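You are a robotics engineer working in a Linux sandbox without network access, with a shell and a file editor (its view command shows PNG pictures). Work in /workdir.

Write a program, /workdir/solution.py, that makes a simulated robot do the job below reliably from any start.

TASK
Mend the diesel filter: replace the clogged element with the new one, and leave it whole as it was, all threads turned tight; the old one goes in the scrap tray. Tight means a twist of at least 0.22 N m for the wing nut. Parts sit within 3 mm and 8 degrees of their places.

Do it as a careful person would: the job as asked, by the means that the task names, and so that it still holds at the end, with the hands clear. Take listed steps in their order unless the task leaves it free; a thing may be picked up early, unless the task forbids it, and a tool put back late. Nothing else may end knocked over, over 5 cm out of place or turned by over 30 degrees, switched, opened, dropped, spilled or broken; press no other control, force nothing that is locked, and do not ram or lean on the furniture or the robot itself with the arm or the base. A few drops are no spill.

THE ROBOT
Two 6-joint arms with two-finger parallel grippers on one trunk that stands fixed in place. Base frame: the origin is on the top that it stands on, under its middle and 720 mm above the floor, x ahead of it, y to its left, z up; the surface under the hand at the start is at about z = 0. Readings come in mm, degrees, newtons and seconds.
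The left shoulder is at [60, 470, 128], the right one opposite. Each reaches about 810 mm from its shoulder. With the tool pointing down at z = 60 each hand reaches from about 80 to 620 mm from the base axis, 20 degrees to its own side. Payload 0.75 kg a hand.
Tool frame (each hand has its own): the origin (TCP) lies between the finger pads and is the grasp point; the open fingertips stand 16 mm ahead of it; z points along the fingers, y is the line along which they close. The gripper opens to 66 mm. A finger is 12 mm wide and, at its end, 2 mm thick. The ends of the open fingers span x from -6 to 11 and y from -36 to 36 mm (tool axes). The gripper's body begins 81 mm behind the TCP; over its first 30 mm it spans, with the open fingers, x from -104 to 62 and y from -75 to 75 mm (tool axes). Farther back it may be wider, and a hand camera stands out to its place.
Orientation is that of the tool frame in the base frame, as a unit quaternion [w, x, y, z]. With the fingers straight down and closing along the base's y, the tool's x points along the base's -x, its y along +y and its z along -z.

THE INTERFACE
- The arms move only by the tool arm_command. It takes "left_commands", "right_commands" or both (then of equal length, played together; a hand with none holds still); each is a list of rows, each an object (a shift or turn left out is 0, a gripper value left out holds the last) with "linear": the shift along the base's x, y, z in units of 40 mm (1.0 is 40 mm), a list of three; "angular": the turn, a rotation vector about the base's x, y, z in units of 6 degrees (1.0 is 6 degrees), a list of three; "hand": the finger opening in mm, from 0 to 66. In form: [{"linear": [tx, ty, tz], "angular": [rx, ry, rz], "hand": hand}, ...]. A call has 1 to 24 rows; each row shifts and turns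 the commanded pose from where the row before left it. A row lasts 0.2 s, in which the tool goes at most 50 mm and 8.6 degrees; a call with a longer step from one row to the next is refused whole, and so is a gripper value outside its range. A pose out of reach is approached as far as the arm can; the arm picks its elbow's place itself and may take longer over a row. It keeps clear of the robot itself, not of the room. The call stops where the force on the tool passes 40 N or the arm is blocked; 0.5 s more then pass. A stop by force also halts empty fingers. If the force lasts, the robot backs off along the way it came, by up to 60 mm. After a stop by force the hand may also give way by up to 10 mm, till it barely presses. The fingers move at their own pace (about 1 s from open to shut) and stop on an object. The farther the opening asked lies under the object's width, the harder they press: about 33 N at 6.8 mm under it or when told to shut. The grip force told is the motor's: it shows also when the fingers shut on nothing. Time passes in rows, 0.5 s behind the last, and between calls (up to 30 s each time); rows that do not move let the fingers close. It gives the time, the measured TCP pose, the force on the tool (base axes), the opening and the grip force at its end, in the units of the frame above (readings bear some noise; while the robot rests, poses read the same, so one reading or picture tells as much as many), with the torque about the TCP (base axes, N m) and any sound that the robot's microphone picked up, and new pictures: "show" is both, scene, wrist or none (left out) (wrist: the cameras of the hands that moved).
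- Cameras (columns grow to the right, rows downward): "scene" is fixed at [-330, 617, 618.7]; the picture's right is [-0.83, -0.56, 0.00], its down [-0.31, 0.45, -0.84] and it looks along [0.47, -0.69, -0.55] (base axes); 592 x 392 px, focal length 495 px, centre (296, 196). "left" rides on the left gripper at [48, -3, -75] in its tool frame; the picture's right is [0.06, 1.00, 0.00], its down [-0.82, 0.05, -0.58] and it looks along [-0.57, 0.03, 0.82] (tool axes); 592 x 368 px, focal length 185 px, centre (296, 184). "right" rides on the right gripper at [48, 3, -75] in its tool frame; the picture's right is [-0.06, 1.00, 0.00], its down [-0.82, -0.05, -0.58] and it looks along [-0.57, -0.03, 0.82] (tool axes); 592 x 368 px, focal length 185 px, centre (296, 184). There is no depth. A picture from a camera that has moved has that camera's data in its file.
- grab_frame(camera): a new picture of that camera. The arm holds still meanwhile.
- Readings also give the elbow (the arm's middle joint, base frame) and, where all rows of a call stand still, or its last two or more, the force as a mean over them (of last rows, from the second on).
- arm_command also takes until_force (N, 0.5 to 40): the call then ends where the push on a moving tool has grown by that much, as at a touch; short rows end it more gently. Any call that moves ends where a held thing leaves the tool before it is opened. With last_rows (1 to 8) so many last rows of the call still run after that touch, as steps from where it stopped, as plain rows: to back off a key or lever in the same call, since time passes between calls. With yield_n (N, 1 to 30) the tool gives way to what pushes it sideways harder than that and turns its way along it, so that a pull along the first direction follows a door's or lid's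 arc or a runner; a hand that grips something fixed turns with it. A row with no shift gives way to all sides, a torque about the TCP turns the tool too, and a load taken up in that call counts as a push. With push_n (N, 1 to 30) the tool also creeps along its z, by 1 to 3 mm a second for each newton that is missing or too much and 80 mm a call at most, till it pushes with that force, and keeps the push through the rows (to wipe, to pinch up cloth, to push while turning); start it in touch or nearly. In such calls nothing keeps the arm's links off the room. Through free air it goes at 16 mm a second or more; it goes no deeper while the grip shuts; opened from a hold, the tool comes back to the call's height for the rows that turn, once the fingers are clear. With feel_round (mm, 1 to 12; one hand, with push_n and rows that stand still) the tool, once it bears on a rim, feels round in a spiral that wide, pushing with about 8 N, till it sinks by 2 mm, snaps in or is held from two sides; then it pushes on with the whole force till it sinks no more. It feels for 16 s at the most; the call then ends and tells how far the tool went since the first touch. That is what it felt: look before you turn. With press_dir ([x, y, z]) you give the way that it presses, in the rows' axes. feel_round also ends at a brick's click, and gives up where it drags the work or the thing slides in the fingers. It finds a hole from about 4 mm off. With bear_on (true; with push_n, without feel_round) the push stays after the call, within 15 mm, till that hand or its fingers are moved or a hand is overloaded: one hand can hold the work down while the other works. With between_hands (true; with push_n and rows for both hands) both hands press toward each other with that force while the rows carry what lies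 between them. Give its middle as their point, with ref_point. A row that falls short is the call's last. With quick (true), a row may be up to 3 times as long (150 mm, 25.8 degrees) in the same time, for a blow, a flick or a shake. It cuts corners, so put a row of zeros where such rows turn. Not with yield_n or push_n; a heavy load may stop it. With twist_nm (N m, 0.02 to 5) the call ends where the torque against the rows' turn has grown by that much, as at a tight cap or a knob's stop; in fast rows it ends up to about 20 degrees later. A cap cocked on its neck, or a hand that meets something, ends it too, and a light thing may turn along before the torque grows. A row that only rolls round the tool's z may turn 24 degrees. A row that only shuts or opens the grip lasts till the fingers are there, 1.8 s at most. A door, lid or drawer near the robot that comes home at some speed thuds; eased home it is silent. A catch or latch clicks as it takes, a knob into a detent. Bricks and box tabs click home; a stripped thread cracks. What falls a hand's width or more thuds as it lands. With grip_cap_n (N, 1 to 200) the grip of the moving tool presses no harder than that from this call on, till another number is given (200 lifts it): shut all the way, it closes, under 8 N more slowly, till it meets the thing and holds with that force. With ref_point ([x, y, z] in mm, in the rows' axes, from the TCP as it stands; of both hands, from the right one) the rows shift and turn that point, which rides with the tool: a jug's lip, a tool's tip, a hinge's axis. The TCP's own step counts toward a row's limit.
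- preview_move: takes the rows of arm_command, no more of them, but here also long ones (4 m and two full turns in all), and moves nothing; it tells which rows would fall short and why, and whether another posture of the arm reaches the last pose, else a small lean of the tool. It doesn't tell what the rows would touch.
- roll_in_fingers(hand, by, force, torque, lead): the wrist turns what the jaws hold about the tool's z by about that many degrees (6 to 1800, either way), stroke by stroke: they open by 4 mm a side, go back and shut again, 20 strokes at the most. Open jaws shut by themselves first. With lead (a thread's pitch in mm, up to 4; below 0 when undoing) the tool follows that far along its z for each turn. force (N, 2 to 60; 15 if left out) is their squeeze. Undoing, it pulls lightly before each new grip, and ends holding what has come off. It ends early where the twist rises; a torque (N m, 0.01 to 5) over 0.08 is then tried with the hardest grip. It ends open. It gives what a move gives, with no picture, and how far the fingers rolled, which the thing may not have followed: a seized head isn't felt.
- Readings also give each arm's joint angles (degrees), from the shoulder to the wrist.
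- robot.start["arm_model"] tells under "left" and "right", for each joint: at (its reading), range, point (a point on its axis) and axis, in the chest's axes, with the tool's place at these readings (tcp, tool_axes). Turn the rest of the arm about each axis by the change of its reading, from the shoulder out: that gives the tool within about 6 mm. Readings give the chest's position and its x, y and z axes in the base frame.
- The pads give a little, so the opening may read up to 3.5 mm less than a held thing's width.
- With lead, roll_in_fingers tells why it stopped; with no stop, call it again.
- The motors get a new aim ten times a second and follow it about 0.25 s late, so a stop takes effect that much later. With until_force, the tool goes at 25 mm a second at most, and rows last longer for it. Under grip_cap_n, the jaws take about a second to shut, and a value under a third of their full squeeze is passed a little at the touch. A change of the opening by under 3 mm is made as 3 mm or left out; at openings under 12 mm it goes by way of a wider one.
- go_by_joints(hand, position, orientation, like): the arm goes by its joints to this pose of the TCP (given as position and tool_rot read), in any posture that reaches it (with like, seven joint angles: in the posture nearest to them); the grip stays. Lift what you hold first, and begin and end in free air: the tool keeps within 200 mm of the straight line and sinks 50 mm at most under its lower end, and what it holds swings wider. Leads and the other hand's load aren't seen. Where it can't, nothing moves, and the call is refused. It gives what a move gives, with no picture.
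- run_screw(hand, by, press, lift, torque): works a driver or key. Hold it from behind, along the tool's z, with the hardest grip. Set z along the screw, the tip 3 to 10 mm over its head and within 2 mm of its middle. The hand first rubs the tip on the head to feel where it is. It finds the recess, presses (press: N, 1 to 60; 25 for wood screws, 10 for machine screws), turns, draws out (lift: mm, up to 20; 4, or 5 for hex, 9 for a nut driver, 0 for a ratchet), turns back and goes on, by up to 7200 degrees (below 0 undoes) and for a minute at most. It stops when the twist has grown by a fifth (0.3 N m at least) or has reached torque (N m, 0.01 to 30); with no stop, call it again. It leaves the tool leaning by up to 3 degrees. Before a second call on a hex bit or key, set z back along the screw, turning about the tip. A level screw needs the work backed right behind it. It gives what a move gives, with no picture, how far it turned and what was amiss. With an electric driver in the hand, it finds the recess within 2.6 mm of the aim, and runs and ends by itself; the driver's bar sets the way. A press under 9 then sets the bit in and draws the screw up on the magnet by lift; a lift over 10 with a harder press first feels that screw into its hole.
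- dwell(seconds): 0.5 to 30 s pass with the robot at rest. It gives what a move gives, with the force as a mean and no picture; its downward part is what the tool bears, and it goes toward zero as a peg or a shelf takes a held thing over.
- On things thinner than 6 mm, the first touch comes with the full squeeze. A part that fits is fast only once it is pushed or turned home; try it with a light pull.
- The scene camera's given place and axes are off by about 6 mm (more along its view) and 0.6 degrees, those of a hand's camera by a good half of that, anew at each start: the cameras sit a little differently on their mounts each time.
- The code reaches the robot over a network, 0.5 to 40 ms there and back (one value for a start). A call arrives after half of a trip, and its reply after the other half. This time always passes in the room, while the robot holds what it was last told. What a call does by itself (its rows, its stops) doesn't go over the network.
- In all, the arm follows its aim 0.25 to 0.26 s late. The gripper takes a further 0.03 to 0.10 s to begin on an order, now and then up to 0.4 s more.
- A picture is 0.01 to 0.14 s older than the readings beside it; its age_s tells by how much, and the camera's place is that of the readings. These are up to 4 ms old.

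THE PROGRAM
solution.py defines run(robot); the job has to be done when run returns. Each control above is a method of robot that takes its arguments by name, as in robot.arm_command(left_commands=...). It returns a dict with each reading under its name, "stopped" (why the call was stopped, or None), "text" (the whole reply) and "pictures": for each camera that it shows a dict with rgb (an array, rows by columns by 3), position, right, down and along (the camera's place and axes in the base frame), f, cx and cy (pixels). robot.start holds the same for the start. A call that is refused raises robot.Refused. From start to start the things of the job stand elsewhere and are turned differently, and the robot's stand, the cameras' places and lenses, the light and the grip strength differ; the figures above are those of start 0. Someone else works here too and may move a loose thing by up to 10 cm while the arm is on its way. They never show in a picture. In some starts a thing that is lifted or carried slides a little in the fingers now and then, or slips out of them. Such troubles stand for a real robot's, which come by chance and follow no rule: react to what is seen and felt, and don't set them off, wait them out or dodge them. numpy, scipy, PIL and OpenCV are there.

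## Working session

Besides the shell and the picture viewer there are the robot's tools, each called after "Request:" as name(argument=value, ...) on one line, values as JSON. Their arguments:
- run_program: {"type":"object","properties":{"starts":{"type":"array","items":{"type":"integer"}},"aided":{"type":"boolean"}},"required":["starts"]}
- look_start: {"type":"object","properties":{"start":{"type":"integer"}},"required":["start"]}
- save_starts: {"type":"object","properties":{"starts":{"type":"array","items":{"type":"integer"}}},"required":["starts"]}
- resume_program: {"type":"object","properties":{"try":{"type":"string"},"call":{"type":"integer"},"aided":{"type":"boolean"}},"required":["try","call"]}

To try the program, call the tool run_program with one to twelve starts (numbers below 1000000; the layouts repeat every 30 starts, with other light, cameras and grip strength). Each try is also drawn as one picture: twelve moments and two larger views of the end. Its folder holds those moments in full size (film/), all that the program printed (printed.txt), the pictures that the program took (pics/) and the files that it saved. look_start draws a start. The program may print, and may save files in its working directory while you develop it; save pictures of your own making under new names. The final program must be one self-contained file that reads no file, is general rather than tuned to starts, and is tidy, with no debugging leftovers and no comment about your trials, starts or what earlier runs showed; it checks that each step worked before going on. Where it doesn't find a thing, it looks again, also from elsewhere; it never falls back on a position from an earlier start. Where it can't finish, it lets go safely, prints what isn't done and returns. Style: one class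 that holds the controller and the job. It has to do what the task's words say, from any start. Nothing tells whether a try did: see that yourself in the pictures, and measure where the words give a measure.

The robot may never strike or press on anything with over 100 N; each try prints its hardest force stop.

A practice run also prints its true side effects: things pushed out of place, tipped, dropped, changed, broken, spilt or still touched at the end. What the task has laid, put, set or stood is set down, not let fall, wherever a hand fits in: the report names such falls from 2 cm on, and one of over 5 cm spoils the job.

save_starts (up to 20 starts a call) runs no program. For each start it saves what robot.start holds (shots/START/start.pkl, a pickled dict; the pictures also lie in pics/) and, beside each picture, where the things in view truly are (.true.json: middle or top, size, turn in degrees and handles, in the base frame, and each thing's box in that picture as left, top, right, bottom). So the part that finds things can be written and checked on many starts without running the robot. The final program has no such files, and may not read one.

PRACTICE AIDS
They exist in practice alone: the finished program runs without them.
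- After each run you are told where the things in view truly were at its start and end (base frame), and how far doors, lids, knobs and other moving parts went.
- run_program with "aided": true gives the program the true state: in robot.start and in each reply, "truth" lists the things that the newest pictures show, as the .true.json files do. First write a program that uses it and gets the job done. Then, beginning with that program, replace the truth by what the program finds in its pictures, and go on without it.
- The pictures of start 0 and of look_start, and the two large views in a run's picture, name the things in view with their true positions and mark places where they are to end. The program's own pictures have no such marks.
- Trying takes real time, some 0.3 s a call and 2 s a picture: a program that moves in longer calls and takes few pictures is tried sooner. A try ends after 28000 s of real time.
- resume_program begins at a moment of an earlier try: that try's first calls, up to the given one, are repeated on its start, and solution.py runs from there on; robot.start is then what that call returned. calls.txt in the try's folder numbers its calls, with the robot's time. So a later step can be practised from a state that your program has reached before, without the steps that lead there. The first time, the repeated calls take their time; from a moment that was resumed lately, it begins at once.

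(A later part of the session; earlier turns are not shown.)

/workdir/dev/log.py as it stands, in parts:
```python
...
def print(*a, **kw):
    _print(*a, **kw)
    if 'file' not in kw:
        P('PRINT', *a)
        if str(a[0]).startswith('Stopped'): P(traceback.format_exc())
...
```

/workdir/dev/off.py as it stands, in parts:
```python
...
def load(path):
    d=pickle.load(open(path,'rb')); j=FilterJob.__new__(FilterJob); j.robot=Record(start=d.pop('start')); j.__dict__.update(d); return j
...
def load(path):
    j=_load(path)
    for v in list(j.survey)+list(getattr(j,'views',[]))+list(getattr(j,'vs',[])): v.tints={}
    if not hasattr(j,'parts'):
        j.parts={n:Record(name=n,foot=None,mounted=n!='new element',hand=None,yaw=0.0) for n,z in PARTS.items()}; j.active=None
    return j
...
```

```bash
cd /workdir; cat dev/log.py; cat dev/exp_slip.py; cat dev/ed.py; cat dev/off.py
```

```text
import sys, pickle, traceback, time
np.set_printoptions(precision=2, suppress=True, linewidth=200)
LOG = open('out.txt', 'w')
def P(*a): print(*a, file=LOG, flush=True)
def short(a):
    if isinstance(a, Record): return getattr(a, 'name', 'view' if hasattr(a, 'rgb') else str(a.__dict__))
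    if isinstance(a, np.ndarray): return 'R' if a.shape == (3, 3) else str(a)
    if isinstance(a, (float, np.floating)): return '%.2f' % a
    if isinstance(a, (list, tuple)): return '(' + ', '.join(short(b) for b in a[:6]) + ')'
    return str(a)
_print = print
def print(*a, **kw):
    _print(*a, **kw)
    if 'file' not in kw:
        P('PRINT', *a)
        if str(a[0]).startswith('Stopped'): P(traceback.format_exc())
class Counted:
    def __init__(s, r): s.r = r; s.start = r.start; s.Refused = r.Refused; s.n = 0; s.truth = None; s.trace = []
    def __getattr__(s, k):
        f = getattr(s.r, k)
        def g(**kw):
            s.n += 1; t0 = time.time(); o = f(**kw)
            s.trace.append(dict({a: b for a, b in o.items() if a not in ('pictures', 'text', 'truth')}, n=s.n, tool=k, real=time.time() - t0, rows=len(kw.get('left_commands') or kw.get('right_commands') or []), aims={h: a.aim for h, a in s.job.arms.items()}, stack=list(s.job.names)))
            if o.get('truth'): s.truth = o['truth']
            extra = [l for l in o['text'].split('\n') if ': ' not in l[:45] or 'sound' in l or 'heard' in l]
            extra = [l for l in extra if l.strip() and 'joints allow' not in l and l != 'taken' and 'picture' not in l and '.png' not in l]
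            if extra: P('      !! call', s.n, extra)
            return o
        return g
class Dev(FilterJob):
    depth = 0
    def look(s, hand):
        s.robot.truth = None
        v = FilterJob.look(s, hand); load = s.arms[hand].load
        v.truth = {t['name']: t for t in s.robot.truth or []}; v.call = s.robot.n; v.stack = list(s.names); v.stud = s.stud
        v.load = load and (load.name, load.held_foot.copy(), load.held_axis.copy()); v.feet = {p.name: (None if p.foot is None else p.foot.copy(), p.mounted) for p in s.parts.values()}
        s.views.append(v)
        for old in s.views[-12:-9]:
            if old.features is None: old.tints = {}
        if load:
            t = v.truth.get({'washer': 'copper washer', 'cover': 'filter cover', 'old element': 'clogged element'}.get(load.name, load.name)) or next((t for n, t in v.truth.items() if load.name.split()[0] in n), None)
            if t and 'foot_top_z' in t: P(' ' * 2 * s.depth + 'HELD %s thought %.1f true %.1f tilt %s' % (load.name, s.held_point(hand)[2], t['foot_top_z'][0], t['tilt']))
        if s.stud is not None:
            P(' ' * 2 * s.depth + 'view %d call %d tcp' % (len(s.views) - 1, s.robot.n), v.tcp, '|', '; '.join('%s %s y%d t%d' % (n.split()[-1] if 'element' not in n else n[:3], [int(a) for a in t['centre']], t['yaw'], t['tilt']) for n, t in v.truth.items() if 'centre' in t and any(k in n for k in ('filter head', 'element', 'cover', 'washer', 'wing', 'spring'))))
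        return v
    def recover(s, part):
        return FilterJob.recover(s, part)
    def twist(s, hand):
        t = FilterJob.twist(s, hand); q = s.fine_joints(hand); a = s.inverse(hand, *s.arms[hand].aim, q)
        P(' ' * 2 * s.depth + 'twist %.2f lag %.2f yaw %.1f w %.1f' % (t, (q - a)[5], s.yaw(hand), s.width(hand)), s.now[hand + '_ft_torque'][2]); return t
    def snapshot(s, name):
        d = {k: v for k, v in s.__dict__.items() if k not in ('robot', 'views', 'survey', 'matches', 'now')}
        s.snaps[name] = pickle.dumps({k: v for k, v in d.items() if k != 'snaps' and (k != 'ground')})
    def guesses(s, part, views, place):
        g = FilterJob.guesses(s, part, views, place)
        P(' ' * 2 * s.depth + 'guesses', '; '.join('%.2f %s L%d %s' % (p.odds, p.middle.round(), p.level, 'up' if p.axis[2] > .5 else 'lies') for p in g[:5])); return g
    def spot_pose(s, part, views, around, reach, levels):
        p = FilterJob.spot_pose(s, part, views, around, reach, levels)
        if 3 < reach < 20: P(' ' * 2 * s.depth + 'pose %.2f %s L%d axis %s' % (p.odds, p.middle.round(1), p.level, p.axis))
        return p
def logged(name):
    f = getattr(Dev, name)
    def g(s, *a, **kw):
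        pad = ' ' * 2 * s.depth; big = name in BIG
        if big: P(pad + '> %s %s [call %d, %.0f s]' % (name, short(a), s.robot.n, s.now['time_s'])); s.depth += 1; s.names.append(name + short(a))
        if name in SNAP: s.snapshot(s.robot.n)
        n0 = s.robot.n
        try: r = f(s, *a, **kw)
        finally:
            if big: s.depth -= 1; s.names.pop()
        tail = ''
        if a and isinstance(a[0], str) and a[0] in SIDE and not big:
            h = a[0]; p = s.pose(h)[0]; tail = '| n%d at %s F %s w %.1f g %.0f' % (s.robot.n - n0, p, s.now[h + '_force'], s.width(h), s.now[h + '_gripper_force'])
            if name == 'poise': tail += ' miss %s' % (p - a[1])
        if not big or r is not None and name != 'look_round': P(pad + '%s %s -> %s %s' % (name, short([b for b in a if not isinstance(b, list)]) if not big else '', short(r), tail))
        return r
    setattr(Dev, name, g)
BIG = 'survey_table find_things strip scrap mount unscrew_nut start_nut tighten_nut fetch find_tip slide_home fasten set_down take_off grasp grip_nut recover search inspect look_round withdraw find_tray empty_hand rescue'.split()
SNAP = 'strip scrap mount fasten'.split()
for n in BIG + 'poise sink shut_on let_go fit_held fit_stud fit_part spot_tray spot_filter wing_direction nut_is_free plan_parking turn_nut plan_rescue handy spot_slide parking_spot plan_grip'.split():
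    if hasattr(FilterJob, n): logged(n)
def finish(j):
    for v in j.views + j.survey:
        v.tints = {}
        if v.features: v.features.descriptors = None
    d = {k: v for k, v in j.__dict__.items() if k != 'robot'}; d['start'] = j.robot.start; d['trace'] = j.robot.trace
    pickle.dump(d, open('state.pkl', 'wb'))
def run(robot):
    j = Dev(Counted(robot)); j.views = []; j.names = []; j.snaps = {}; j.robot.job = j
    try: j.run()
    except Exception: P(traceback.format_exc()); print(traceback.format_exc()[-300:])
    P('END', j.robot.n, j.now['time_s'])
    finish(j)

class Slippy(Counted):
    """Opens the fingers once in some steps, at a random row of the carry."""
    def arm_command(s, **kw):
        j = s.job; call = Counted.__getattr__(s, 'arm_command')
        (key, rows), = kw.items(); hand = key.split('_')[0]; load = j.arms[hand].load
        step = j.names[0] if j.names else ''
        if load is None or load.mounted or step in s.done or any(n.startswith('recover') for n in j.names) or not any(step.startswith(w) for w in s.wanted):
            return call(**kw)
        if s.left is None: s.left = int(s.rng.integers(3, 36))
        if s.left >= len(rows):
            s.left -= len(rows); return call(**kw)
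        k, s.left = s.left, None; s.done.add(step)
        rows = [dict(r) for r in rows]; rows[k]['hand'] = min(66.0, j.width(hand) + 16)
        o = call(**{key: rows[:k + 1]})
        _print('DROP', step, np.round(o[hand + '_position'])); P('DROP', step, o[hand + '_position'])
        call(**{key: [{'hand': 0.0}]})
        return call(**{key: rows[k + 1:] or [{'hand': 0.0}]})
def run(robot):
    r = Slippy(robot); r.done = set(); r.left = None; r.rng = np.random.default_rng(int(robot.start['left_position'][0] * 10) + SEED)
    steps = ['strip(wing', 'strip(washer', 'strip(cover', 'strip(spring', 'scrap', 'mount(new', 'mount(spring', 'mount(cover', 'mount(washer', 'fasten']
    r.wanted = list(r.rng.choice(steps, COUNT, replace=False))
    j = Dev(r); j.views = []; j.names = []; j.snaps = {}; j.robot.job = j
    try: j.run()
    except Exception: P(traceback.format_exc()); print(traceback.format_exc()[-300:])
    P('END', j.robot.n, j.now['time_s'])
    finish(j)
def sub(p, a, b, n=1):
    s=open(p).read(); assert s.count(a)>=1, (p,a); open(p,'w').write(s.replace(a,b) if n==0 else s.replace(a,b,n))
def between(p, a, b, new):
    s=open(p).read(); i=s.index(a); k=s.index(b,i) if b else len(s); open(p,'w').write(s[:i]+new+s[k:])
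H,I,K,M,C,F,N,P,J=['/workdir/src/'+n for n in '00_head.py 05_init.py 10_kin.py 20_motion.py 30_calib.py 40_fit.py 50_find.py 55_plan.py 60_job.py'.split()]
L='/workdir/dev/log.py'
import sys,glob,pickle,time; sys.path.insert(0,'/workdir/dev')
from vis import tile,save,circle
def source(parts=None):
    fs=sorted(glob.glob('/workdir/src/[0-9]*.py'))
    return ''.join(open(f).read() for f in fs)
exec(compile(source(),'src','exec'))
np.set_printoptions(precision=2, suppress=True, linewidth=170)
def offline(start):
    j=FilterJob.__new__(FilterJob); j.robot=Record(start=start); j.now=start
    j.arms={h:j.arm_model(h) for h in SIDE}; j.survey=[]; j.matches=[]; j.white={}
    return j
def overlay(j,v,lines,s=2,crop=None,col=(255,0,255),pts=None):
    im=cv2.resize(v.rgb,None,fx=s,fy=s,interpolation=cv2.INTER_CUBIC)
    for L in lines:
        u=(j.project(v,L)+0.5)*s-0.5
        if np.abs(u).max()<1e5: cv2.polylines(im,[np.round(u*16).astype(np.int32)],False,col,1,cv2.LINE_AA,4)
    if pts is not None:
        for p in pts: cv2.circle(im,tuple(np.round(((np.array(p)+.5)*s-.5)*16).astype(int)),16,(0,255,255),-1,cv2.LINE_AA,4)
    if crop is not None:
        c,r=crop; u=((j.project(v,c)+.5)*s).astype(int); r=int(r*s)
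        im=cv2.copyMakeBorder(im,r,r,r,r,cv2.BORDER_CONSTANT); u=np.clip(u,0,[im.shape[1]-2*r,im.shape[0]-2*r]); im=im[u[1]:u[1]+2*r,u[0]:u[0]+2*r]
    return im
def scatter(x,y,c=None,size=(300,240),yr=None,title='',mark=None):
    x=np.asarray(x,float); y=np.asarray(y,float); im=np.full((size[1],size[0],3),255,np.uint8)
    xr=(x.min(),x.max()+1e-9); yr=yr or (y.min(),y.max()+1e-9)
    f=lambda a,b:(int(10+(a-xr[0])/(xr[1]-xr[0])*(size[0]-20)),int(size[1]-10-(b-yr[0])/(yr[1]-yr[0])*(size[1]-20)))
    cv2.line(im,f(xr[0],0),f(xr[1],0),(180,180,180))
    for i in range(len(x)): cv2.circle(im,f(x[i],y[i]),2,c[i] if c is not None else (0,0,0),-1 if mark is None or mark[i] else 1)
    cv2.putText(im,'%s x%.1f..%.1f y%.1f..%.1f'%(title,*xr,*yr),(3,10),0,0.35,(0,0,0)); cv2.rectangle(im,(0,0),(size[0]-1,size[1]-1),(0,0,0))
    return im
def load(path):
    d=pickle.load(open(path,'rb')); j=FilterJob.__new__(FilterJob); j.robot=Record(start=d.pop('start')); j.__dict__.update(d); return j
def grid(im,corner,scale,step=20):
    im=np.ascontiguousarray(im.astype(np.uint8))
    for x in range(int(np.ceil(corner[0]/step))*step,int(corner[0]+im.shape[1]*scale),step):
        u=int((x-corner[0])/scale); cv2.line(im,(u,0),(u,6),(255,255,0)); cv2.putText(im,str(x),(u-10,16),0,0.3,(255,255,0))
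    for y in range(int(np.ceil(corner[1]/step))*step,int(corner[1]+im.shape[0]*scale),step):
        u=int((y-corner[1])/scale); cv2.line(im,(0,u),(6,u),(255,255,0)); cv2.putText(im,str(y),(8,u+3),0,0.3,(255,255,0))
    return im
import os
SURV={int(d.split('start')[1]):d+'/state.pkl' for d in glob.glob('/workdir/runs/03[123]_start*') if os.path.exists(d+'/state.pkl')}
def mosaic(j,corner,sc,size,z=0,views=None):
    import warnings; L=[]
    for v in views or j.survey:
        seen=j.plan(v,j.clear_of_fingers(v),corner,sc,size,z)>250
        f=j.plan(v,v.rgb,corner,sc,size,z).astype(np.float32); f[~seen]=np.nan; L.append(f)
    with warnings.catch_warnings():
        warnings.simplefilter('ignore'); return np.nan_to_num(np.nanmedian(np.array(L),0)).astype(np.uint8)
_load=load
def load(path):
    j=_load(path)
    for v in list(j.survey)+list(getattr(j,'views',[]))+list(getattr(j,'vs',[])): v.tints={}
    if not hasattr(j,'parts'):
        j.parts={n:Record(name=n,foot=None,mounted=n!='new element',hand=None,yaw=0.0) for n,z in PARTS.items()}; j.active=None
    return j
_load2=load
def load(path):
    j=_load2(path)
    for n,p in j.parts.items(): p.__dict__.update(zip(FIGURES,PARTS[n])); p.__dict__.setdefault('axis',UP)
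    return j
```

```bash
cd /workdir; grep -n "Trying again\|^ *[0-9.]* *strip\|^ *[0-9.]* *recover\|Stopped\|DROP" runs/044_start158/out.txt | head -40 | cut -c1-170
```

```text
124:DROP strip(wing nut) [195.6, 117.0, 191.1]
125:PRINT Trying again: the wing nut has left the fingers.
177:PRINT Trying again: the cover has left the fingers.
211:PRINT Trying again: the left arm did not get there: out of reach.
298:PRINT Trying again: the right arm did not get there: out of reach.
302:PRINT Trying again: the right arm did not get there: out of reach.
306:PRINT Trying again: the right arm did not get there: out of reach.
310:PRINT Trying again: the right arm did not get there: out of reach.
314:PRINT Trying again: the right arm did not get there: out of reach.
318:PRINT Trying again: the right arm did not get there: out of reach.
322:PRINT Trying again: the right arm did not get there: out of reach.
326:PRINT Trying again: the right arm did not get there: out of reach.
330:PRINT Trying again: the right arm did not get there: out of reach.
334:PRINT Trying again: the right arm did not get there: out of reach.
338:PRINT Trying again: the right arm did not get there: out of reach.
342:PRINT Trying again: the right arm did not get there: out of reach.
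346:PRINT Trying again: the right arm did not get there: out of reach.
350:PRINT Trying again: the right arm did not get there: out of reach.
351:PRINT Stopped: the spring could not be handled. Not done: take off the spring; put the old element in the scrap tray; put on the new element; put on the spring; put o
```

```bash
cd /workdir; sed -n 160,312p runs/044_start158/out.txt | cut -c1-230 | sed -E 's/ +/ /g; s/ \]/]/g; s/\[ /[/g; s/-> None//'
```

```text
 sink (left, 2.14) -> True | n7 at [211.47 202.43 15.55] F [0.5, -0.7, 7.4] w 22.4 g 27
 sink (left, 15.95) -> False | n1 at [212.25 201.52 15.74] F [0.4, -0.4, 3.2] w 22.4 g 27
 let_go (left)  | n3 at [214.63 202.19 15.86] F [-0.2, 1.9, 2.7] w 40.0 g 0
 view 36 call 262 tcp [212.62 201.72 58.38] | head [156, 10, 72] y-68 t0; new [114, 279, 39] y32 t0; cover [156, 10, 87] y-68 t0; washer [214, 199, 2] y102 t0; nut [195, 115, 11] y-16 t0
 pose 1.74 [213. 201.4] L0 axis [0. 0. 1.]
 fit_part (washer, [213. 201.39 0.]) -> [212.9 202.13 -0.] 
> strip (cover) [call 262, 384 s]
 parking_spot (left, cover, 0.00) -> (127.43, [44. 144. 0.], -47.83) | n0 at [212.62 201.72 58.38] F [0.5, -0.7, -3.9] w 40.3 g 0
 parking_spot (right, cover, 4.00) -> (98.28, [272. -192. 0.], 82.68) | n0 at [226.9 -328.07 299.75] F [-0.3, -0.4, 0.1] w 66.1 g 0
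 plan_parking (cover) -> (left, [44. 144. 0.], -47.83) 
 > take_off (left, cover) [call 262, 384 s]
 view 37 call 267 tcp [156.77 10.97 188.95] | head [156, 10, 72] y-68 t0; new [114, 279, 39] y32 t0; cover [156, 10, 87] y-68 t0; washer [214, 199, 2] y102 t0; nut [195, 115, 11] y-16 t0
 fit_stud ([156.87 12.22]) -> ([156.75 12.7], 0.80) 
 > grasp (left, cover, R) [call 267, 396 s]
 poise (left, [156.75 12.7 156.], R)  | n4 at [156.51 13.13 155.79] F [-0.1, -0.6, 2.9] w 66.1 g 0 miss [-0.24 0.43 -0.21]
 sink (left, 110.00) -> False | n4 at [156.13 13.05 108.94] F [0.3, -1.4, 2.7] w 66.1 g 0
 shut_on (left, cover)  | n1 at [156.12 13.04 108.85] F [-1.6, 3.3, 4.1] w 56.6 g 26
PRINT Trying again: the cover has left the fingers.
> recover (cover) [call 278, 412 s]
 > inspect (left, cover) [call 279, 414 s]
 view 38 call 284 tcp [157.27 12.86 189.87] | head [156, 10, 72] y-68 t0; new [114, 279, 39] y32 t0; cover [155, 10, 92] y-68 t3; washer [214, 199, 2] y102 t0; nut [195, 115, 11] y-16 t0
 fit_stud ([156.75 12.7]) -> ([156.39 12.59], 0.47) 
 > look_round (left, [156.75 12.7]) [call 284, 417 s]
RSS 366 cpu 53
 view 39 call 289 tcp [158.43 56.88 190.81] | head [156, 10, 72] y-68 t0; new [114, 279, 39] y32 t0; cover [155, 10, 92] y-68 t3; washer [214, 199, 2] y102 t0; nut [195, 115, 11] y-16 t0
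 view 40 call 294 tcp [157.67 4.02 188.76] | head [156, 10, 72] y-68 t0; new [114, 279, 39] y32 t0; cover [155, 10, 92] y-68 t3; washer [214, 199, 2] y102 t0; nut [195, 115, 11] y-16 t0
 view 41 call 300 tcp [163.53 17.13 189.74] | head [156, 10, 72] y-68 t0; new [114, 279, 39] y32 t0; cover [155, 10, 92] y-68 t3; washer [214, 199, 2] y102 t0; nut [195, 115, 11] y-16 t0
 fit_stud ([-3.25 4.7]) -> ([-3.74 6.68], 0.29) 
 fit_stud ([-5.24 6.52]) -> ([-3.78 6.67], 0.29) 
 fit_stud ([-2.91 0.89]) -> ([-3.17 2.86], 0.15) 
 fit_stud ([-0.4 8.41]) -> ([4.21 6.79], 0.39) 
 fit_stud ([-8.56 3.76]) -> ([-6.04 6.61], 0.20) 
 fit_stud ([1.85 1.46]) -> ([4.24 6.77], 0.39) 
 fit_stud ([-4.97 11.09]) -> ([-3.82 6.69], 0.29) 
 fit_stud ([-6.54 -1.64]) -> ([-7.55 -2.99], 0.14) 
 fit_stud ([3.93 7.32]) -> ([4.29 6.79], 0.39) 
 fit_stud ([-10.74 7.79]) -> ([-8.44 6.74], 0.23) 
 fit_stud ([0.37 -3.03]) -> ([-0.79 -2.29], 0.05) 
 fit_stud ([-0.57 13.24]) -> ([-3.29 16.73], 0.25) 
 fit_stud ([-11.34 0.01]) -> ([-11.53 -1.92], 0.19) 
 fit_stud ([6.26 2.61]) -> ([4.53 6.73], 0.38) 
 fit_stud ([-9.06 12.96]) -> ([-7.59 11.55], 0.14) 
 fit_stud ([-4.59 -5.67]) -> ([-4.15 -5.13], 0.05) 
 fit_stud ([5.01 11.66]) -> ([5.16 14.24], 0.47) 
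 fit_stud ([-14.37 5.15]) -> ([-8.9 6.71], 0.21) 
 fit_stud ([4.88 -3.38]) -> ([4.7 -4.46], 0.26) 
 fit_stud ([-3.8 16.45]) -> ([-3.17 17.61], 0.23) 
 fit_stud ([-10.98 -4.58]) -> ([-13.15 -6.44], 0.21) 
 fit_stud ([9.01 6.36]) -> ([12.32 6.6], 0.50) 
 spot_filter ([156.75 12.7], 120) -> ([12.32 6.6], 0.70) 
 !! call 302 ["left hand out of reach, approached as far as the arm can: row 14 (row 14: the arm would meet the robot's body; short by 6.0 mm and 4.0 degrees)"]
PRINT Trying again: the left arm did not get there: out of reach.
> recover (cover) [call 302, 444 s]
 > search (cover) [call 303, 445 s]
 > look_round (left, [156.45 12.97]) [call 303, 445 s]
 view 42 call 308 tcp [158.42 58.47 190.33] | head [156, 10, 72] y-68 t0; new [114, 279, 39] y32 t0; cover [155, 10, 92] y-68 t3; washer [214, 199, 2] y102 t0; nut [195, 115, 11] y-16 t0
 view 43 call 313 tcp [157.85 4.49 190.78] | head [156, 10, 72] y-68 t0; new [114, 279, 39] y32 t0; cover [155, 10, 92] y-68 t3; washer [214, 199, 2] y102 t0; nut [195, 115, 11] y-16 t0
 view 44 call 318 tcp [163.45 16.8 193.25] | head [156, 10, 72] y-68 t0; new [114, 279, 39] y32 t0; cover [155, 10, 92] y-68 t3; washer [214, 199, 2] y102 t0; nut [195, 115, 11] y-16 t0
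 guesses 0.96 [156. 10.] L9 up; 0.84 [162. -12.] L0 lies; 0.75 [181. 3.] L0 lies; 0.69 [162. 33.] L0 up; 0.67 [136. 10.] L0 up
 > look_round (left, [156.45 10.17], 148) [call 318, 465 s]
 view 45 call 324 tcp [158.08 53.42 155.35] | head [156, 10, 72] y-68 t0; new [114, 279, 39] y32 t0; cover [155, 9, 92] y-68 t3; washer [214, 199, 2] y102 t0; nut [195, 115, 11] y-16 t0
 view 46 call 330 tcp [157.2 3.8 152.68] | head [156, 10, 72] y-68 t0; new [114, 279, 39] y32 t0; cover [155, 10, 92] y-68 t3; washer [214, 199, 2] y102 t0; nut [195, 115, 11] y-16 t0
 view 47 call 336 tcp [162.16 15.18 154.47] | head [156, 10, 72] y-68 t0; new [114, 279, 39] y32 t0; cover [155, 10, 92] y-68 t3; washer [214, 199, 2] y102 t0; nut [195, 115, 11] y-16 t0
 pose 0.93 [152.3 8.8] L9 axis [0. 0. 1.]
 > look_round (right, [161.65 -11.63], 139) [call 336, 512 s]
 view 48 call 343 tcp [168.28 -14.05 143.29] | head [156, 10, 72] y-68 t0; new [114, 279, 39] y32 t0; cover [155, 10, 92] y-68 t3; washer [214, 199, 2] y102 t0; nut [195, 115, 11] y-16 t0
RSS 374 cpu 74
 view 49 call 349 tcp [161.66 -2.49 142.12] | head [156, 10, 72] y-68 t0; new [114, 279, 39] y32 t0; cover [155, 10, 92] y-68 t3; washer [214, 199, 2] y102 t0; nut [195, 115, 11] y-16 t0
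 view 50 call 355 tcp [162.98 -57.22 141.95] | head [156, 10, 72] y-68 t0; new [114, 279, 39] y32 t0; cover [155, 10, 92] y-68 t3; washer [214, 199, 2] y102 t0; nut [195, 115, 11] y-16 t0
 pose 0.90 [156.1 3.8] L0 axis [0. 0. 1.]
 > look_round (left, [181.05 2.57], 139) [call 355, 543 s]
 view 51 call 364 tcp [177.31 47.35 143.96] | head [156, 10, 72] y-68 t0; new [114, 279, 39] y32 t0; cover [155, 10, 92] y-68 t3; washer [214, 199, 2] y102 t0; nut [195, 115, 11] y-16 t0
 view 52 call 370 tcp [183.8 -5.66 145.9] | head [156, 10, 72] y-68 t0; new [114, 279, 39] y32 t0; cover [155, 9, 92] y-68 t3; washer [214, 199, 2] y102 t0; nut [195, 115, 11] y-16 t0
 view 53 call 376 tcp [187.77 7.07 144.77] | head [156, 10, 72] y-68 t0; new [114, 279, 39] y32 t0; cover [155, 10, 92] y-68 t3; washer [214, 199, 2] y102 t0; nut [195, 115, 11] y-16 t0
 pose 0.76 [167.1 11.] L0 axis [0. 0. 1.]
 > look_round (left, [162.05 32.97], 139) [call 376, 583 s]
 view 54 call 383 tcp [159.63 62.03 144.57] | head [156, 10, 72] y-68 t0; new [114, 279, 39] y32 t0; cover [155, 10, 92] y-68 t3; washer [214, 199, 2] y102 t0; nut [195, 115, 11] y-16 t0
 view 55 call 389 tcp [160.92 25.85 142.76] | head [156, 10, 72] y-68 t0; new [114, 279, 39] y32 t0; cover [155, 10, 92] y-68 t3; washer [214, 199, 2] y102 t0; nut [195, 115, 11] y-16 t0
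 view 56 call 395 tcp [169.76 36.52 143.69] | head [156, 10, 72] y-68 t0; new [114, 279, 39] y32 t0; cover [155, 10, 92] y-68 t3; washer [214, 199, 2] y102 t0; nut [195, 115, 11] y-16 t0
 pose 0.91 [156.5 21.8] L0 axis [0. 0. 1.]
 > look_round (left, [190 0]) [call 395, 617 s]
 view 57 call 402 tcp [185.41 45.12 189.23] | head [156, 10, 72] y-68 t0; new [114, 279, 39] y32 t0; cover [155, 10, 92] y-68 t3; washer [214, 199, 2] y102 t0; nut [195, 115, 11] y-16 t0
 view 58 call 407 tcp [192.74 -7.21 188.92] | head [156, 10, 72] y-68 t0; new [114, 279, 39] y32 t0; cover [155, 10, 92] y-68 t3; washer [214, 199, 2] y102 t0; nut [195, 115, 11] y-16 t0
RSS 388 cpu 80
 view 59 call 413 tcp [196.52 5.62 189.19] | head [156, 10, 72] y-68 t0; new [114, 279, 39] y32 t0; cover [155, 10, 92] y-68 t3; washer [214, 199, 2] y102 t0; nut [195, 115, 11] y-16 t0
 guesses 0.95 [152. 8.] L9 up; 0.93 [139. 27.] L9 lies; 0.85 [163. 10.] L9 up; 0.77 [117. 8.] L9 lies; 0.71 [167. 40.] L9 lies
 > look_round (left, [139.4 27.2], 148) [call 413, 646 s]
 view 60 call 419 tcp [140.12 57.75 155.25] | head [156, 10, 72] y-68 t0; new [114, 279, 39] y32 t0; cover [155, 10, 92] y-68 t3; washer [214, 199, 2] y102 t0; nut [195, 115, 11] y-16 t0
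 view 61 call 425 tcp [140. 20.13 154.46] | head [156, 10, 72] y-68 t0; new [114, 279, 39] y32 t0; cover [155, 10, 92] y-68 t3; washer [214, 199, 2] y102 t0; nut [195, 115, 11] y-16 t0
 view 62 call 431 tcp [146.06 32.15 153.86] | head [156, 10, 72] y-68 t0; new [114, 279, 39] y32 t0; cover [155, 10, 92] y-68 t3; washer [214, 199, 2] y102 t0; nut [195, 115, 11] y-16 t0
 pose 0.87 [147.8 13.2] L0 axis [0. 0. 1.]
 > look_round (left, [117.4 7.8], 148) [call 431, 691 s]
 view 63 call 438 tcp [125.14 52.64 153.57] | head [156, 10, 72] y-68 t0; new [114, 279, 39] y32 t0; cover [155, 10, 92] y-68 t3; washer [214, 199, 2] y102 t0; nut [195, 115, 11] y-16 t0
 view 64 call 445 tcp [118.04 -0.43 155.88] | head [156, 10, 72] y-68 t0; new [114, 279, 39] y32 t0; cover [155, 10, 92] y-68 t3; washer [214, 199, 2] y102 t0; nut [195, 115, 11] y-16 t0
 view 65 call 452 tcp [124.59 12.5 153.68] | head [156, 10, 72] y-68 t0; new [114, 279, 39] y32 t0; cover [155, 10, 92] y-68 t3; washer [214, 199, 2] y102 t0; nut [195, 115, 11] y-16 t0
 pose 0.70 [134.2 7.8] L9 axis [0. 0. 1.]
 > look_round (left, [40 0]) [call 452, 727 s]
 view 66 call 459 tcp [83.2 77.92 190.] | head [156, 10, 72] y-68 t0; new [114, 279, 39] y32 t0; cover [155, 10, 92] y-68 t3; washer [214, 199, 2] y102 t0; nut [195, 115, 11] y-16 t0
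 view 67 call 464 tcp [79.07 55.01 189.39] | head [156, 10, 72] y-68 t0; new [114, 279, 39] y32 t0; cover [155, 10, 92] y-68 t3; washer [214, 199, 2] y102 t0; nut [195, 115, 11] y-16 t0
 view 68 call 469 tcp [94.71 79.21 189.39] | head [156, 10, 72] y-68 t0; new [114, 279, 39] y32 t0; cover [155, 10, 92] y-68 t3; washer [214, 199, 2] y102 t0; nut [195, 115, 11] y-16 t0
 guesses 0.98 [154. 5.] L0 lies; 0.90 [161. -3.] L0 lies; 0.74 [154. 30.] L9 lies; 0.72 [168. -25.] L9 lies; 0.70 [161. 25.] L0 lies
 > look_round (right, [168.4 -24.6], 148) [call 469, 757 s]
RSS 398 cpu 118
 view 69 call 476 tcp [174.53 -28.71 153.81] | head [156, 10, 72] y-68 t0; new [114, 279, 39] y32 t0; cover [155, 10, 92] y-68 t3; washer [214, 199, 2] y102 t0; nut [195, 115, 11] y-16 t0
 view 70 call 482 tcp [170.61 -16.17 152.74] | head [156, 10, 72] y-68 t0; new [114, 279, 39] y32 t0; cover [155, 10, 92] y-68 t3; washer [214, 199, 2] y102 t0; nut [195, 115, 11] y-16 t0
 view 71 call 488 tcp [165.75 -53.49 153.68] | head [156, 10, 72] y-68 t0; new [114, 279, 39] y32 t0; cover [155, 10, 92] y-68 t3; washer [214, 199, 2] y102 t0; nut [195, 115, 11] y-16 t0
 pose 0.65 [162.8 -9.2] L9 axis [0. 0. 1.]
 > look_round (left, [190 165]) [call 488, 802 s]
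 view 72 call 497 tcp [182.19 164.75 190.25] | head [156, 10, 72] y-68 t0; new [114, 279, 39] y32 t0; cover [155, 10, 92] y-68 t3; washer [214, 199, 2] y102 t0; nut [195, 115, 11] y-16 t0
 view 73 call 502 tcp [194.45 156.9 189.54] | head [156, 10, 72] y-68 t0; new [114, 279, 39] y32 t0; cover [155, 10, 92] y-68 t3; washer [214, 199, 2] y102 t0; nut [195, 115, 11] y-16 t0
 view 74 call 507 tcp [196.11 171.18 190.72] | head [156, 10, 72] y-68 t0; new [114, 279, 39] y32 t0; cover [155, 10, 92] y-68 t3; washer [214, 199, 2] y102 t0; nut [195, 115, 11] y-16 t0
 guesses 0.75 [160. -2.] L9 lies; 0.70 [167. -2.] L9 lies
 > look_round (right, [190 -165]) [call 507, 835 s]
 view 75 call 514 tcp [194.05 -169.92 189.99] | head [156, 10, 72] y-68 t0; new [114, 279, 39] y32 t0; cover [155, 10, 92] y-68 t3; washer [214, 199, 2] y102 t0; nut [195, 115, 11] y-16 t0
 view 76 call 519 tcp [193.26 -157.06 189.98] | head [156, 10, 72] y-68 t0; new [114, 279, 39] y32 t0; cover [155, 10, 92] y-68 t3; washer [214, 199, 2] y102 t0; nut [195, 115, 11] y-16 t0
 view 77 call 524 tcp [182.37 -164.05 189.49] | head [156, 10, 72] y-68 t0; new [114, 279, 39] y32 t0; cover [155, 10, 92] y-68 t3; washer [214, 199, 2] y102 t0; nut [195, 115, 11] y-16 t0
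 guesses 0.79 [168. -14.] L0 up; 0.78 [169. -14.] L0 up
 > look_round (left, [340 0]) [call 524, 870 s]
 view 78 call 533 tcp [311.51 38.01 190.43] | head [156, 10, 72] y-68 t0; new [114, 279, 39] y32 t0; cover [155, 10, 92] y-68 t3; washer [214, 199, 2] y102 t0; nut [195, 115, 11] y-16 t0
RSS 404 cpu 149
 view 79 call 538 tcp [307.56 58.73 190.57] | head [156, 10, 72] y-68 t0; new [114, 279, 39] y32 t0; cover [155, 10, 92] y-68 t3; washer [214, 199, 2] y102 t0; nut [195, 115, 11] y-16 t0
 view 80 call 544 tcp [292.25 96.23 189.74] | head [156, 10, 72] y-68 t0; new [114, 279, 39] y32 t0; cover [155, 10, 92] y-68 t3; washer [214, 199, 2] y102 t0; nut [195, 115, 11] y-16 t0
 guesses 0.88 [179. 20.] L0 up; 0.85 [179. 26.] L0 up
 > look_round (left, [179.2 19.6], 139) [call 544, 913 s]
 view 81 call 550 tcp [174.81 49.13 144.36] | head [156, 10, 72] y-68 t0; new [114, 279, 39] y32 t0; cover [155, 10, 92] y-68 t3; washer [214, 199, 2] y102 t0; nut [195, 115, 11] y-16 t0
 view 82 call 556 tcp [180.92 12.18 145.58] | head [156, 10, 72] y-68 t0; new [114, 279, 39] y32 t0; cover [155, 10, 92] y-68 t3; washer [214, 199, 2] y102 t0; nut [195, 115, 11] y-16 t0
 view 83 call 562 tcp [185.27 24.4 142.5] | head [156, 10, 72] y-68 t0; new [114, 279, 39] y32 t0; cover [155, 10, 92] y-68 t3; washer [214, 199, 2] y102 t0; nut [195, 115, 11] y-16 t0
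 pose 0.88 [163.8 19.6] L9 axis [0. 0. 1.]
 fit_part (cover, [152.25 8.77 9.]) -> [151.09 9.78 9.] 
 plan_grip (left, cover) -> (R, 9.94) | n0 at [185.27 24.4 142.5] F [-0.8, -0.8, 2.2] w 65.5 g 0
 handy (cover) -> True 
> strip (cover) [call 562, 959 s]
> strip (spring) [call 562, 959 s]
 parking_spot (left, spring, 0.00) -> (198.35, [92. 156. 0.], -69.20) | n0 at [185.27 24.4 142.5] F [-0.8, -0.8, 2.2] w 65.5 g 0
 parking_spot (right, spring, 0.00) -> (139.77, [272. -192. 0.], 112.68) | n0 at [234.64 -334.91 298.74] F [0.1, 0.3, 0.6] w 66.1 g 0
 plan_parking (spring) -> (right, [272. -192. 0.], 112.68) 
 > take_off (right, spring) [call 562, 959 s]
 !! call 566 ["right hand out of reach, approached as far as the arm can: row 16 (row 16: the arm would meet the robot's body; short by 18.0 mm and 4.0 degrees)"]
PRINT Trying again: the right arm did not get there: out of reach.
> recover (spring) [call 566, 977 s]
 > inspect (right, spring) [call 567, 978 s]
 !! call 569 ["right hand out of reach, approached as far as the arm can: row 1 (row 1: the arm would meet the robot's body; short by 21.0 mm and 4.0 degrees)"]
PRINT Trying again: the right arm did not get there: out of reach.
> recover (spring) [call 569, 980 s]
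 > inspect (right, spring) [call 570, 980 s]
 !! call 572 ["right hand out of reach, approached as far as the arm can: row 1 (row 1: the arm would meet the robot's body; short by 23.0 mm and 5.0 degrees)"]
PRINT Trying again: the right arm did not get there: out of reach.
> recover (spring) [call 572, 982 s]
 > inspect (right, spring) [call 573, 983 s]
 !! call 575 ["right hand out of reach, approached as far as the arm can: row 1 (row 1: the arm would meet the robot's body; short by 20.0 mm and 4.0 degrees)"]
PRINT Trying again: the right arm did not get there: out of reach.
> recover (spring) [call 575, 984 s]
 > inspect (right, spring) [call 576, 985 s]
```

```bash
cd /workdir; sed -n 345,380p runs/044_start158/out.txt | cut -c1-260 | sed -E 's/ +/ /g; s/ \]/]/g; s/\[ /[/g; s/-> None//'; cat > /tmp/a.py <<'E'
exec(open('/workdir/dev/off.py').read())
j=load('/workdir/runs/044_start158/state.pkl')
for t in j.trace[-14:]:
    print(t['n'],t['tool'],t['rows'],t['right_position'],t['right_joint angles'],t['stopped'],np.round(t['aims']['right'][0],1), t['stack'])
E
python3 /tmp/a.py
```

```text
 !! call 602 ["right hand out of reach, approached as far as the arm can: row 1 (row 1: the arm would meet the robot's body; short by 22.0 mm and 5.0 degrees)"]
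PRINT Trying again: the right arm did not get there: out of reach.
> recover (spring) [call 602, 1004 s]
 > inspect (right, spring) [call 603, 1005 s]
 !! call 605 ["right hand out of reach, approached as far as the arm can: row 1 (row 1: the arm would meet the robot's body; short by 22.0 mm and 5.0 degrees)"]
PRINT Trying again: the right arm did not get there: out of reach.
PRINT Stopped: the spring could not be handled. Not done: take off the spring; put the old element in the scrap tray; put on the new element; put on the spring; put on the cover; put on the washer; screw the wing nut tight.
Traceback (most recent call last):
 File "solution.py", line 1716, in run
 self.persist(steps[0][0], self.parts[steps[0][1]])
 ~~~~~~~~~~~~^^^^^^^^^^^^^^^^^^^^^^^^^^^^^^^^^^^^^^
 File "solution.py", line 1695, in persist
 raise Trouble('the %s could not be handled' % part.name)
<run_path>.Trouble: the spring could not be handled

> withdraw () [call 605, 1007 s]
 > empty_hand (right) [call 605, 1007 s]
PRINT While withdrawing: a move was refused: row 1 steps farther than a row can; nothing moved.
 > empty_hand (right) [call 607, 1008 s]
END 609 1012.6
595 go_by_joints 0 [39.2, -24.7, 203.0] [95.0, 17.2, 0.0, 71.9, -5.3, 91.0, 3.0] None [ 39.3 -24.6 212.5] ['recover(spring)', 'inspect(right, spring)']
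596 arm_command 2 [39.2, -24.7, 203.0] [95.1, 17.2, 0.0, 71.9, -5.3, 91.0, 3.0] None [ 39.3 -24.6 212.5] ['recover(spring)', 'inspect(right, spring)']
597 arm_command 1 [39.2, -24.7, 203.1] [95.1, 17.2, 0.0, 71.8, -5.3, 91.0, 3.0] None [ 39.2 -24.5 212.7] ['recover(spring)']
598 go_by_joints 0 [39.2, -24.7, 203.1] [95.1, 17.2, 0.0, 71.8, -5.3, 91.0, 3.0] None [ 39.2 -24.5 212.7] ['recover(spring)', 'inspect(right, spring)']
599 arm_command 2 [39.2, -24.7, 203.2] [95.1, 17.2, 0.0, 71.8, -5.3, 91.0, 3.0] None [ 39.2 -24.5 212.7] ['recover(spring)', 'inspect(right, spring)']
600 arm_command 1 [39.2, -24.7, 203.2] [95.1, 17.2, 0.0, 71.8, -5.3, 91.0, 3.0] None [ 39.2 -24.5 212.9] ['recover(spring)']
601 go_by_joints 0 [39.1, -24.7, 203.4] [95.1, 17.2, 0.0, 71.8, -5.3, 91.0, 3.0] None [ 39.2 -24.5 212.9] ['recover(spring)', 'inspect(right, spring)']
602 arm_command 2 [39.1, -24.7, 203.6] [95.1, 17.2, 0.0, 71.8, -5.3, 91.1, 3.0] None [ 39.2 -24.5 212.9] ['recover(spring)', 'inspect(right, spring)']
603 arm_command 1 [39.0, -24.6, 203.8] [95.1, 17.2, 0.0, 71.7, -5.3, 91.1, 3.0] None [ 39.1 -24.5 213.3] ['recover(spring)']
604 go_by_joints 0 [39.1, -24.7, 203.8] [95.1, 17.2, 0.0, 71.7, -5.3, 91.1, 3.0] None [ 39.1 -24.5 213.3] ['recover(spring)', 'inspect(right, spring)']
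605 arm_command 2 [39.0, -24.7, 203.9] [95.1, 17.2, 0.0, 71.7, -5.3, 91.1, 3.0] None [ 39.1 -24.5 213.3] ['recover(spring)', 'inspect(right, spring)']
606 arm_command 1 [38.9, -24.4, 203.7] [95.1, 17.2, 0.0, 71.7, -5.4, 91.1, 2.9] None [ 39.  -24.5 213.6] ['withdraw()', 'empty_hand(right)']
608 arm_command 1 [38.6, -25.1, 204.6] [95.1, 17.2, 0.0, 71.5, -5.3, 91.4, 2.9] None [ 38.9 -24.3 213.4] ['withdraw()', 'empty_hand(right)']
609 arm_command 16 [240.1, -342.8, 297.1] [39.3, -24.3, 0.0, 100.8, -4.6, 104.3, 33.8] None [ 38.9 -24.3 213.4] ['withdraw()']
```

```bash
cd /workdir; for r in 140 169 177; do echo == $r; grep -n "PRINT\|DROP\|!! call" runs/044_start$r/out.txt | head -40 | cut -c1-200; done
```

```text
== 140
146:      !! call 227 ['heard: thud']
147:DROP strip(washer) [203.7, -132.3, 194.0]
148:PRINT Trying again: the washer has left the fingers.
177:      !! call 287 ['heard: thud']
178:DROP strip(cover) [188.6, -105.5, 237.4]
179:PRINT Trying again: the cover has left the fingers.
210:PRINT Trying again: the cover does not stand where it should.
241:PRINT Trying again: the cover does not stand where it should.
272:PRINT Trying again: the cover does not stand where it should.
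303:PRINT Trying again: the cover does not stand where it should.
333:PRINT Trying again: the cover does not stand where it should.
354:PRINT Trying again: the cover has left the fingers.
385:PRINT Trying again: the cover does not stand where it should.
416:PRINT Trying again: the cover does not stand where it should.
436:PRINT Trying again: the cover has left the fingers.
467:PRINT Trying again: the cover does not stand where it should.
498:PRINT Trying again: the cover does not stand where it should.
529:PRINT Trying again: the cover does not stand where it should.
559:PRINT Trying again: the cover does not stand where it should.
560:PRINT Stopped: the cover could not be handled. Not done: take off the cover; take off the spring; put the old element in the scrap tray; put on the new element; put on the spring; put on the cover
== 169
189:      !! call 292 ['heard: thud, thud']
190:DROP strip(spring) [160.7, 169.9, 189.7]
191:PRINT Trying again: the spring has left the fingers.
338:      !! call 658 ['heard: thud, thud']
339:DROP mount(spring) [155.6, 146.4, 189.4]
340:PRINT Trying again: the spring has left the fingers.
375:PRINT Trying again: the fingers met something beside the spring.
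402:PRINT Trying again: the fingers met something beside the spring.
455:PRINT Trying again: the fingers met something beside the spring.
614:PRINT Trying again: the fingers did not shut on the spring.
742:PRINT Trying again: the fingers did not shut on the spring.
891:PRINT Trying again: the fingers met something beside the spring.
1206:PRINT Stopped: the spring does not show. Not done: put on the spring; put on the cover; put on the washer; screw the wing nut tight.
== 177
166:DROP strip(cover) [157.3, -9.3, 141.0]
167:PRINT Trying again: the cover has shifted in the fingers.
176:PRINT Trying again: the cover has swung in the fingers.
252:DROP mount(new element) [155.4, -194.2, 81.5]
258:PRINT Trying again: the new element has swung in the fingers.
267:PRINT Trying again: the new element has swung in the fingers.
379:DROP mount(washer) [-16.7, -201.1, 64.0]
380:PRINT Trying again: the washer has left the fingers.
438:      !! call 741 ['heard: thud']
439:DROP fasten(wing nut) [188.0, 118.6, 189.9]
440:PRINT Trying again: the wing nut has left the fingers.
462:      !! call 794 ["right hand out of reach, approached as far as the arm can: row 5 (row 5: the arm would meet the robot's body; short by 3.0 mm and 0.0 degrees)"]
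463:PRINT Trying again: the right arm did not get there: out of reach.
552:      !! call 1080 ["right hand out of reach, approached as far as the arm can: row 11 (row 11: the arm would meet the robot's body; short by 3.0 mm and 0.0 degrees)"]
553:PRINT Trying again: the right arm did not get there: out of reach.
694:PRINT Stopped: the wing nut does not show. Not done: screw the wing nut tight.
```

```bash
cd /workdir; sed -n 176,275p runs/044_start140/out.txt | cut -c1-250 | sed -E 's/ +/ /g; s/ \]/]/g; s/\[ /[/g; s/-> None//; s/head \[[^;]*;//; s/new \[[^;]*;//; s/washer \[[^;]*;//; s/nut \[.*//'
```

```text
 > set_down (right, [248. -288. 0.], 59.06) [call 284, 398 s]
 !! call 287 ['heard: thud']
DROP strip(cover) [188.6, -105.5, 237.4]
PRINT Trying again: the cover has left the fingers.
> recover (cover) [call 290, 407 s]
 > search (cover) [call 291, 408 s]
 > look_round (right, [246.52 -287.68]) [call 291, 408 s]
 view 38 call 296 tcp [249.57 -295.47 190.22] |   cover [261, -146, 28] y-141 t90; 
RSS 387 cpu 41
 view 39 call 301 tcp [252.39 -281.92 189.87] |   cover [261, -146, 28] y-141 t90;  
 view 40 call 306 tcp [238.68 -284.15 189.64] |   cover [261, -146, 28] y-141 t90; 
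 guesses 1.05 [262. -146.] L0 lies; 0.97 [270. -197.] L0 up; 0.97 [271. -197.] L0 up; 0.97 [271. -164.] L0 lies
 > look_round (right, [262.12 -146.28], 139) [call 306, 427 s]
 view 41 call 312 tcp [265.7 -152.06 141.85] |   cover [261, -146, 28] y-141 t90;  
 view 42 call 318 tcp [266.42 -138.19 141.05] |   spring [166, -21, 110] y-98 t0; cover [261, -146, 28] y-141 t90;  
 view 43 call 324 tcp [255.34 -144.67 141.77] |   spring [166, -21, 110] y-98 t0; cover [261, -146, 28] y-141 t90;  
 pose 1.37 [258.5 -148.7] L0 axis [0.67 -0.74 0.]
 handy (cover) -> False 
 > rescue (cover) [call 324, 467 s]
 plan_rescue (cover) -> (465.81, right, R, [227.07 -113.75 29.], [0.67 -0.74 0.]) 
 > grasp (right, cover, R) [call 328, 479 s]
 poise (right, [266.55 -157.6 80.], R)  | n2 at [266.78 -157.74 80.77] F [0.1, 1.2, 1.8] w 65.6 g 0 miss [0.23 -0.15 0.77]
 sink (right, 36.42) -> False | n4 at [266.86 -157.6 35.16] F [0.0, -0.7, 3.3] w 65.6 g 0
 shut_on (right, cover)  | n1 at [266.85 -157.83 34.6] F [-0.2, 0.0, 3.6] w 56.8 g 33
 > empty_hand (right) [call 337, 496 s]
 parking_spot (right, cover, -36.00) -> (117.25, [224. -288. 0.], 107.96) | n0 at [267.33 -158.42 234.82] F [0.5, -0.3, -4.3] w 56.8 g 33
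 > set_down (right, [224. -288. 0.], 107.96) [call 337, 496 s]
 HELD cover thought 231.3 true 190.0 tilt 90
 view 44 call 343 tcp [224.66 -288.37 236.52] |   cover [231, -297, 230] y15 t90; 
 sink (right, 40.60) -> False | n3 at [219.87 -276.88 40.33] F [0.8, 0.5, 2.1] w 56.8 g 32
 sink (right, 20.60) -> True | n8 at [220.2 -276.32 33.99] F [-1.4, -3.4, 8.5] w 56.6 g 32
 let_go (right)  | n2 at [221.51 -275.94 34.17] F [1.6, 1.2, 0.0] w 66.0 g 0
 view 45 call 361 tcp [224.32 -287.99 149.18] |   spring [166, -21, 110] y-98 t0; cover [228, -286, 28] y16 t90;  
 pose 1.40 [223.8 -289.1] L0 axis [-0.31 0.95 0.]
PRINT Trying again: the cover does not stand where it should.
> recover (cover) [call 361, 526 s]
 > search (cover) [call 362, 527 s]
 > look_round (right, [223.77 -287.92]) [call 362, 527 s]
 view 46 call 369 tcp [226.96 -295.28 190.57] |   cover [228, -286, 28] y16 t90; 
 view 47 call 374 tcp [228.03 -282.2 190.08] |   cover [228, -286, 28] y16 t90;  
 view 48 call 379 tcp [215.44 -284.82 189.94] |   cover [228, -286, 28] y16 t90;  
 guesses 1.49 [224. -288.] L0 lies; 1.11 [232. -315.] L0 lies; 1.00 [251. -293.] L0 lies; 0.98 [199. -298.] L0 lies; 0.95 [219. -263.] L0 lies
 > look_round (right, [223.77 -287.92], 139) [call 379, 550 s]
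RSS 385 cpu 72
 view 49 call 385 tcp [227.25 -296.92 141.36] |   cover [228, -286, 28] y16 t90; 
 view 50 call 391 tcp [227.81 -280.79 141.28] |   spring [166, -21, 110] y-98 t0; cover [228, -286, 28] y16 t90; 
 view 51 call 397 tcp [217.41 -283.92 141.53] |   spring [166, -21, 110] y-98 t0; cover [228, -286, 28] y16 t90; 
 pose 1.28 [225. -287.9] L0 axis [-0.31 0.95 0.]
 handy (cover) -> False 
 > rescue (cover) [call 397, 591 s]
 plan_rescue (cover) -> (294.24, right, R, [239.5 -332.62 29.], [-0.31 0.95 0.]) 
 > grasp (right, cover, R) [call 400, 597 s]
 poise (right, [220.34 -273.65 80.], R)  | n6 at [220.39 -273.64 79.75] F [0.1, -0.3, 1.3] w 66.0 g 0 miss [0.05 0.01 -0.25]
 sink (right, 37.00) -> False | n3 at [220.42 -273.65 36.6] F [0.0, 0.2, 2.3] w 66.0 g 0
 shut_on (right, cover)  | n1 at [220.22 -273.69 35.7] F [-0.6, -1.4, 2.9] w 56.8 g 33
 > empty_hand (right) [call 412, 618 s]
 parking_spot (right, cover, -36.00) -> (117.25, [224. -288. 0.], 107.96) | n0 at [220.65 -274.01 234.74] F [-0.2, 0.4, -5.5] w 56.6 g 32
 > set_down (right, [224. -288. 0.], 107.96) [call 412, 618 s]
 HELD cover thought 229.6 true 188.0 tilt 90
 view 52 call 417 tcp [223.39 -287.25 236.38] |   spring [166, -21, 110] y-98 t0; cover [230, -298, 229] y16 t90; 
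 sink (right, 41.70) -> False | n2 at [220.05 -273.47 40.48] F [0.6, 0.1, 1.5] w 56.6 g 33
 sink (right, 21.70) -> True | n6 at [219.02 -273.99 35.49] F [-0.7, -1.4, 10.9] w 56.6 g 32
 let_go (right)  | n2 at [218.74 -274.5 35.86] F [-1.8, -1.9, -1.5] w 66.0 g 0
 view 53 call 432 tcp [223.02 -290.2 149.28] |   spring [166, -21, 110] y-98 t0; cover [227, -287, 28] y16 t90;  
 pose 1.39 [222.2 -290.1] L0 axis [-0.31 0.95 0.]
PRINT Trying again: the cover does not stand where it should.
> recover (cover) [call 432, 638 s]
 > search (cover) [call 433, 639 s]
 > look_round (right, [223.41 -288.88]) [call 433, 639 s]
 view 54 call 440 tcp [227.58 -295.97 189.64] |   cover [227, -287, 28] y16 t90; 
 view 55 call 445 tcp [230.74 -283.05 189.93] |   cover [227, -287, 28] y16 t90;  
 view 56 call 450 tcp [216.42 -285.71 190.75] |   cover [227, -287, 28] y16 t90;  
 guesses 1.54 [223. -289.] L0 lies; 1.09 [229. -313.] L0 lies; 1.01 [199. -299.] L0 lies; 0.99 [248. -289.] L0 lies; 0.94 [218. -264.] L0 lies
 > look_round (right, [223.41 -288.88], 139) [call 450, 662 s]
 view 57 call 456 tcp [228.8 -294.36 143.28] |   cover [227, -287, 28] y16 t90; 
 view 58 call 462 tcp [228.34 -282.95 141.84] |   spring [166, -21, 110] y-98 t0; cover [227, -287, 28] y16 t90; 
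RSS 396 cpu 89
 view 59 call 468 tcp [215.79 -285.58 143.25] |   spring [166, -21, 110] y-98 t0; cover [227, -287, 28] y16 t90; 
 pose 1.25 [223.4 -290.1] L0 axis [-0.31 0.95 0.]
 handy (cover) -> False 
 > rescue (cover) [call 468, 703 s]
 plan_rescue (cover) -> (298.19, right, R, [237.93 -334.78 29.], [-0.31 0.95 0.]) 
 > grasp (right, cover, R) [call 471, 709 s]
 poise (right, [218.78 -275.81 80.], R)  | n4 at [218.87 -275.56 80.22] F [1.0, 0.0, 2.4] w 66.0 g 0 miss [0.1 0.25 0.22]
 sink (right, 37.00) -> False | n4 at [219.63 -274.48 36.77] F [0.3, 1.0, 2.9] w 66.0 g 0
 shut_on (right, cover)  | n1 at [219.49 -274.21 35.98] F [0.5, 0.9, 6.6] w 56.6 g 33
 > empty_hand (right) [call 482, 728 s]
 parking_spot (right, cover, -36.00) -> (117.25, [224. -288. 0.], 107.96) | n0 at [219.67 -274.33 236.] F [-0.2, -0.9, -4.4] w 56.6 g 32
 > set_down (right, [224. -288. 0.], 107.96) [call 482, 728 s]
 HELD cover thought 228.8 true 187.0 tilt 90
 view 60 call 486 tcp [223.28 -288.32 235.44] |   spring [166, -21, 110] y-98 t0; cover [230, -299, 227] y16 t90; 
 sink (right, 41.98) -> False | n2 at [218.61 -271.61 41.44] F [0.8, 0.2, 2.0] w 56.6 g 33
 sink (right, 21.98) -> True | n7 at [218.53 -271.71 36.05] F [-1.0, -1.1, 12.4] w 56.6 g 33
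 let_go (right)  | n2 at [219.04 -271.34 36.52] F [-2.4, -3.1, 0.7] w 66.0 g 0
 view 61 call 502 tcp [223.1 -286.28 150.26] |   spring [166, -21, 110] y-98 t0; cover [226, -283, 28] y16 t90;  
 pose 1.44 [222.7 -287.] L0 axis [-0.31 0.95 0.]
PRINT Trying again: the cover does not stand where it should.
> recover (cover) [call 502, 748 s]
 > search (cover) [call 503, 749 s]
 > look_round (right, [223.87 -287.01]) [call 503, 749 s]
```

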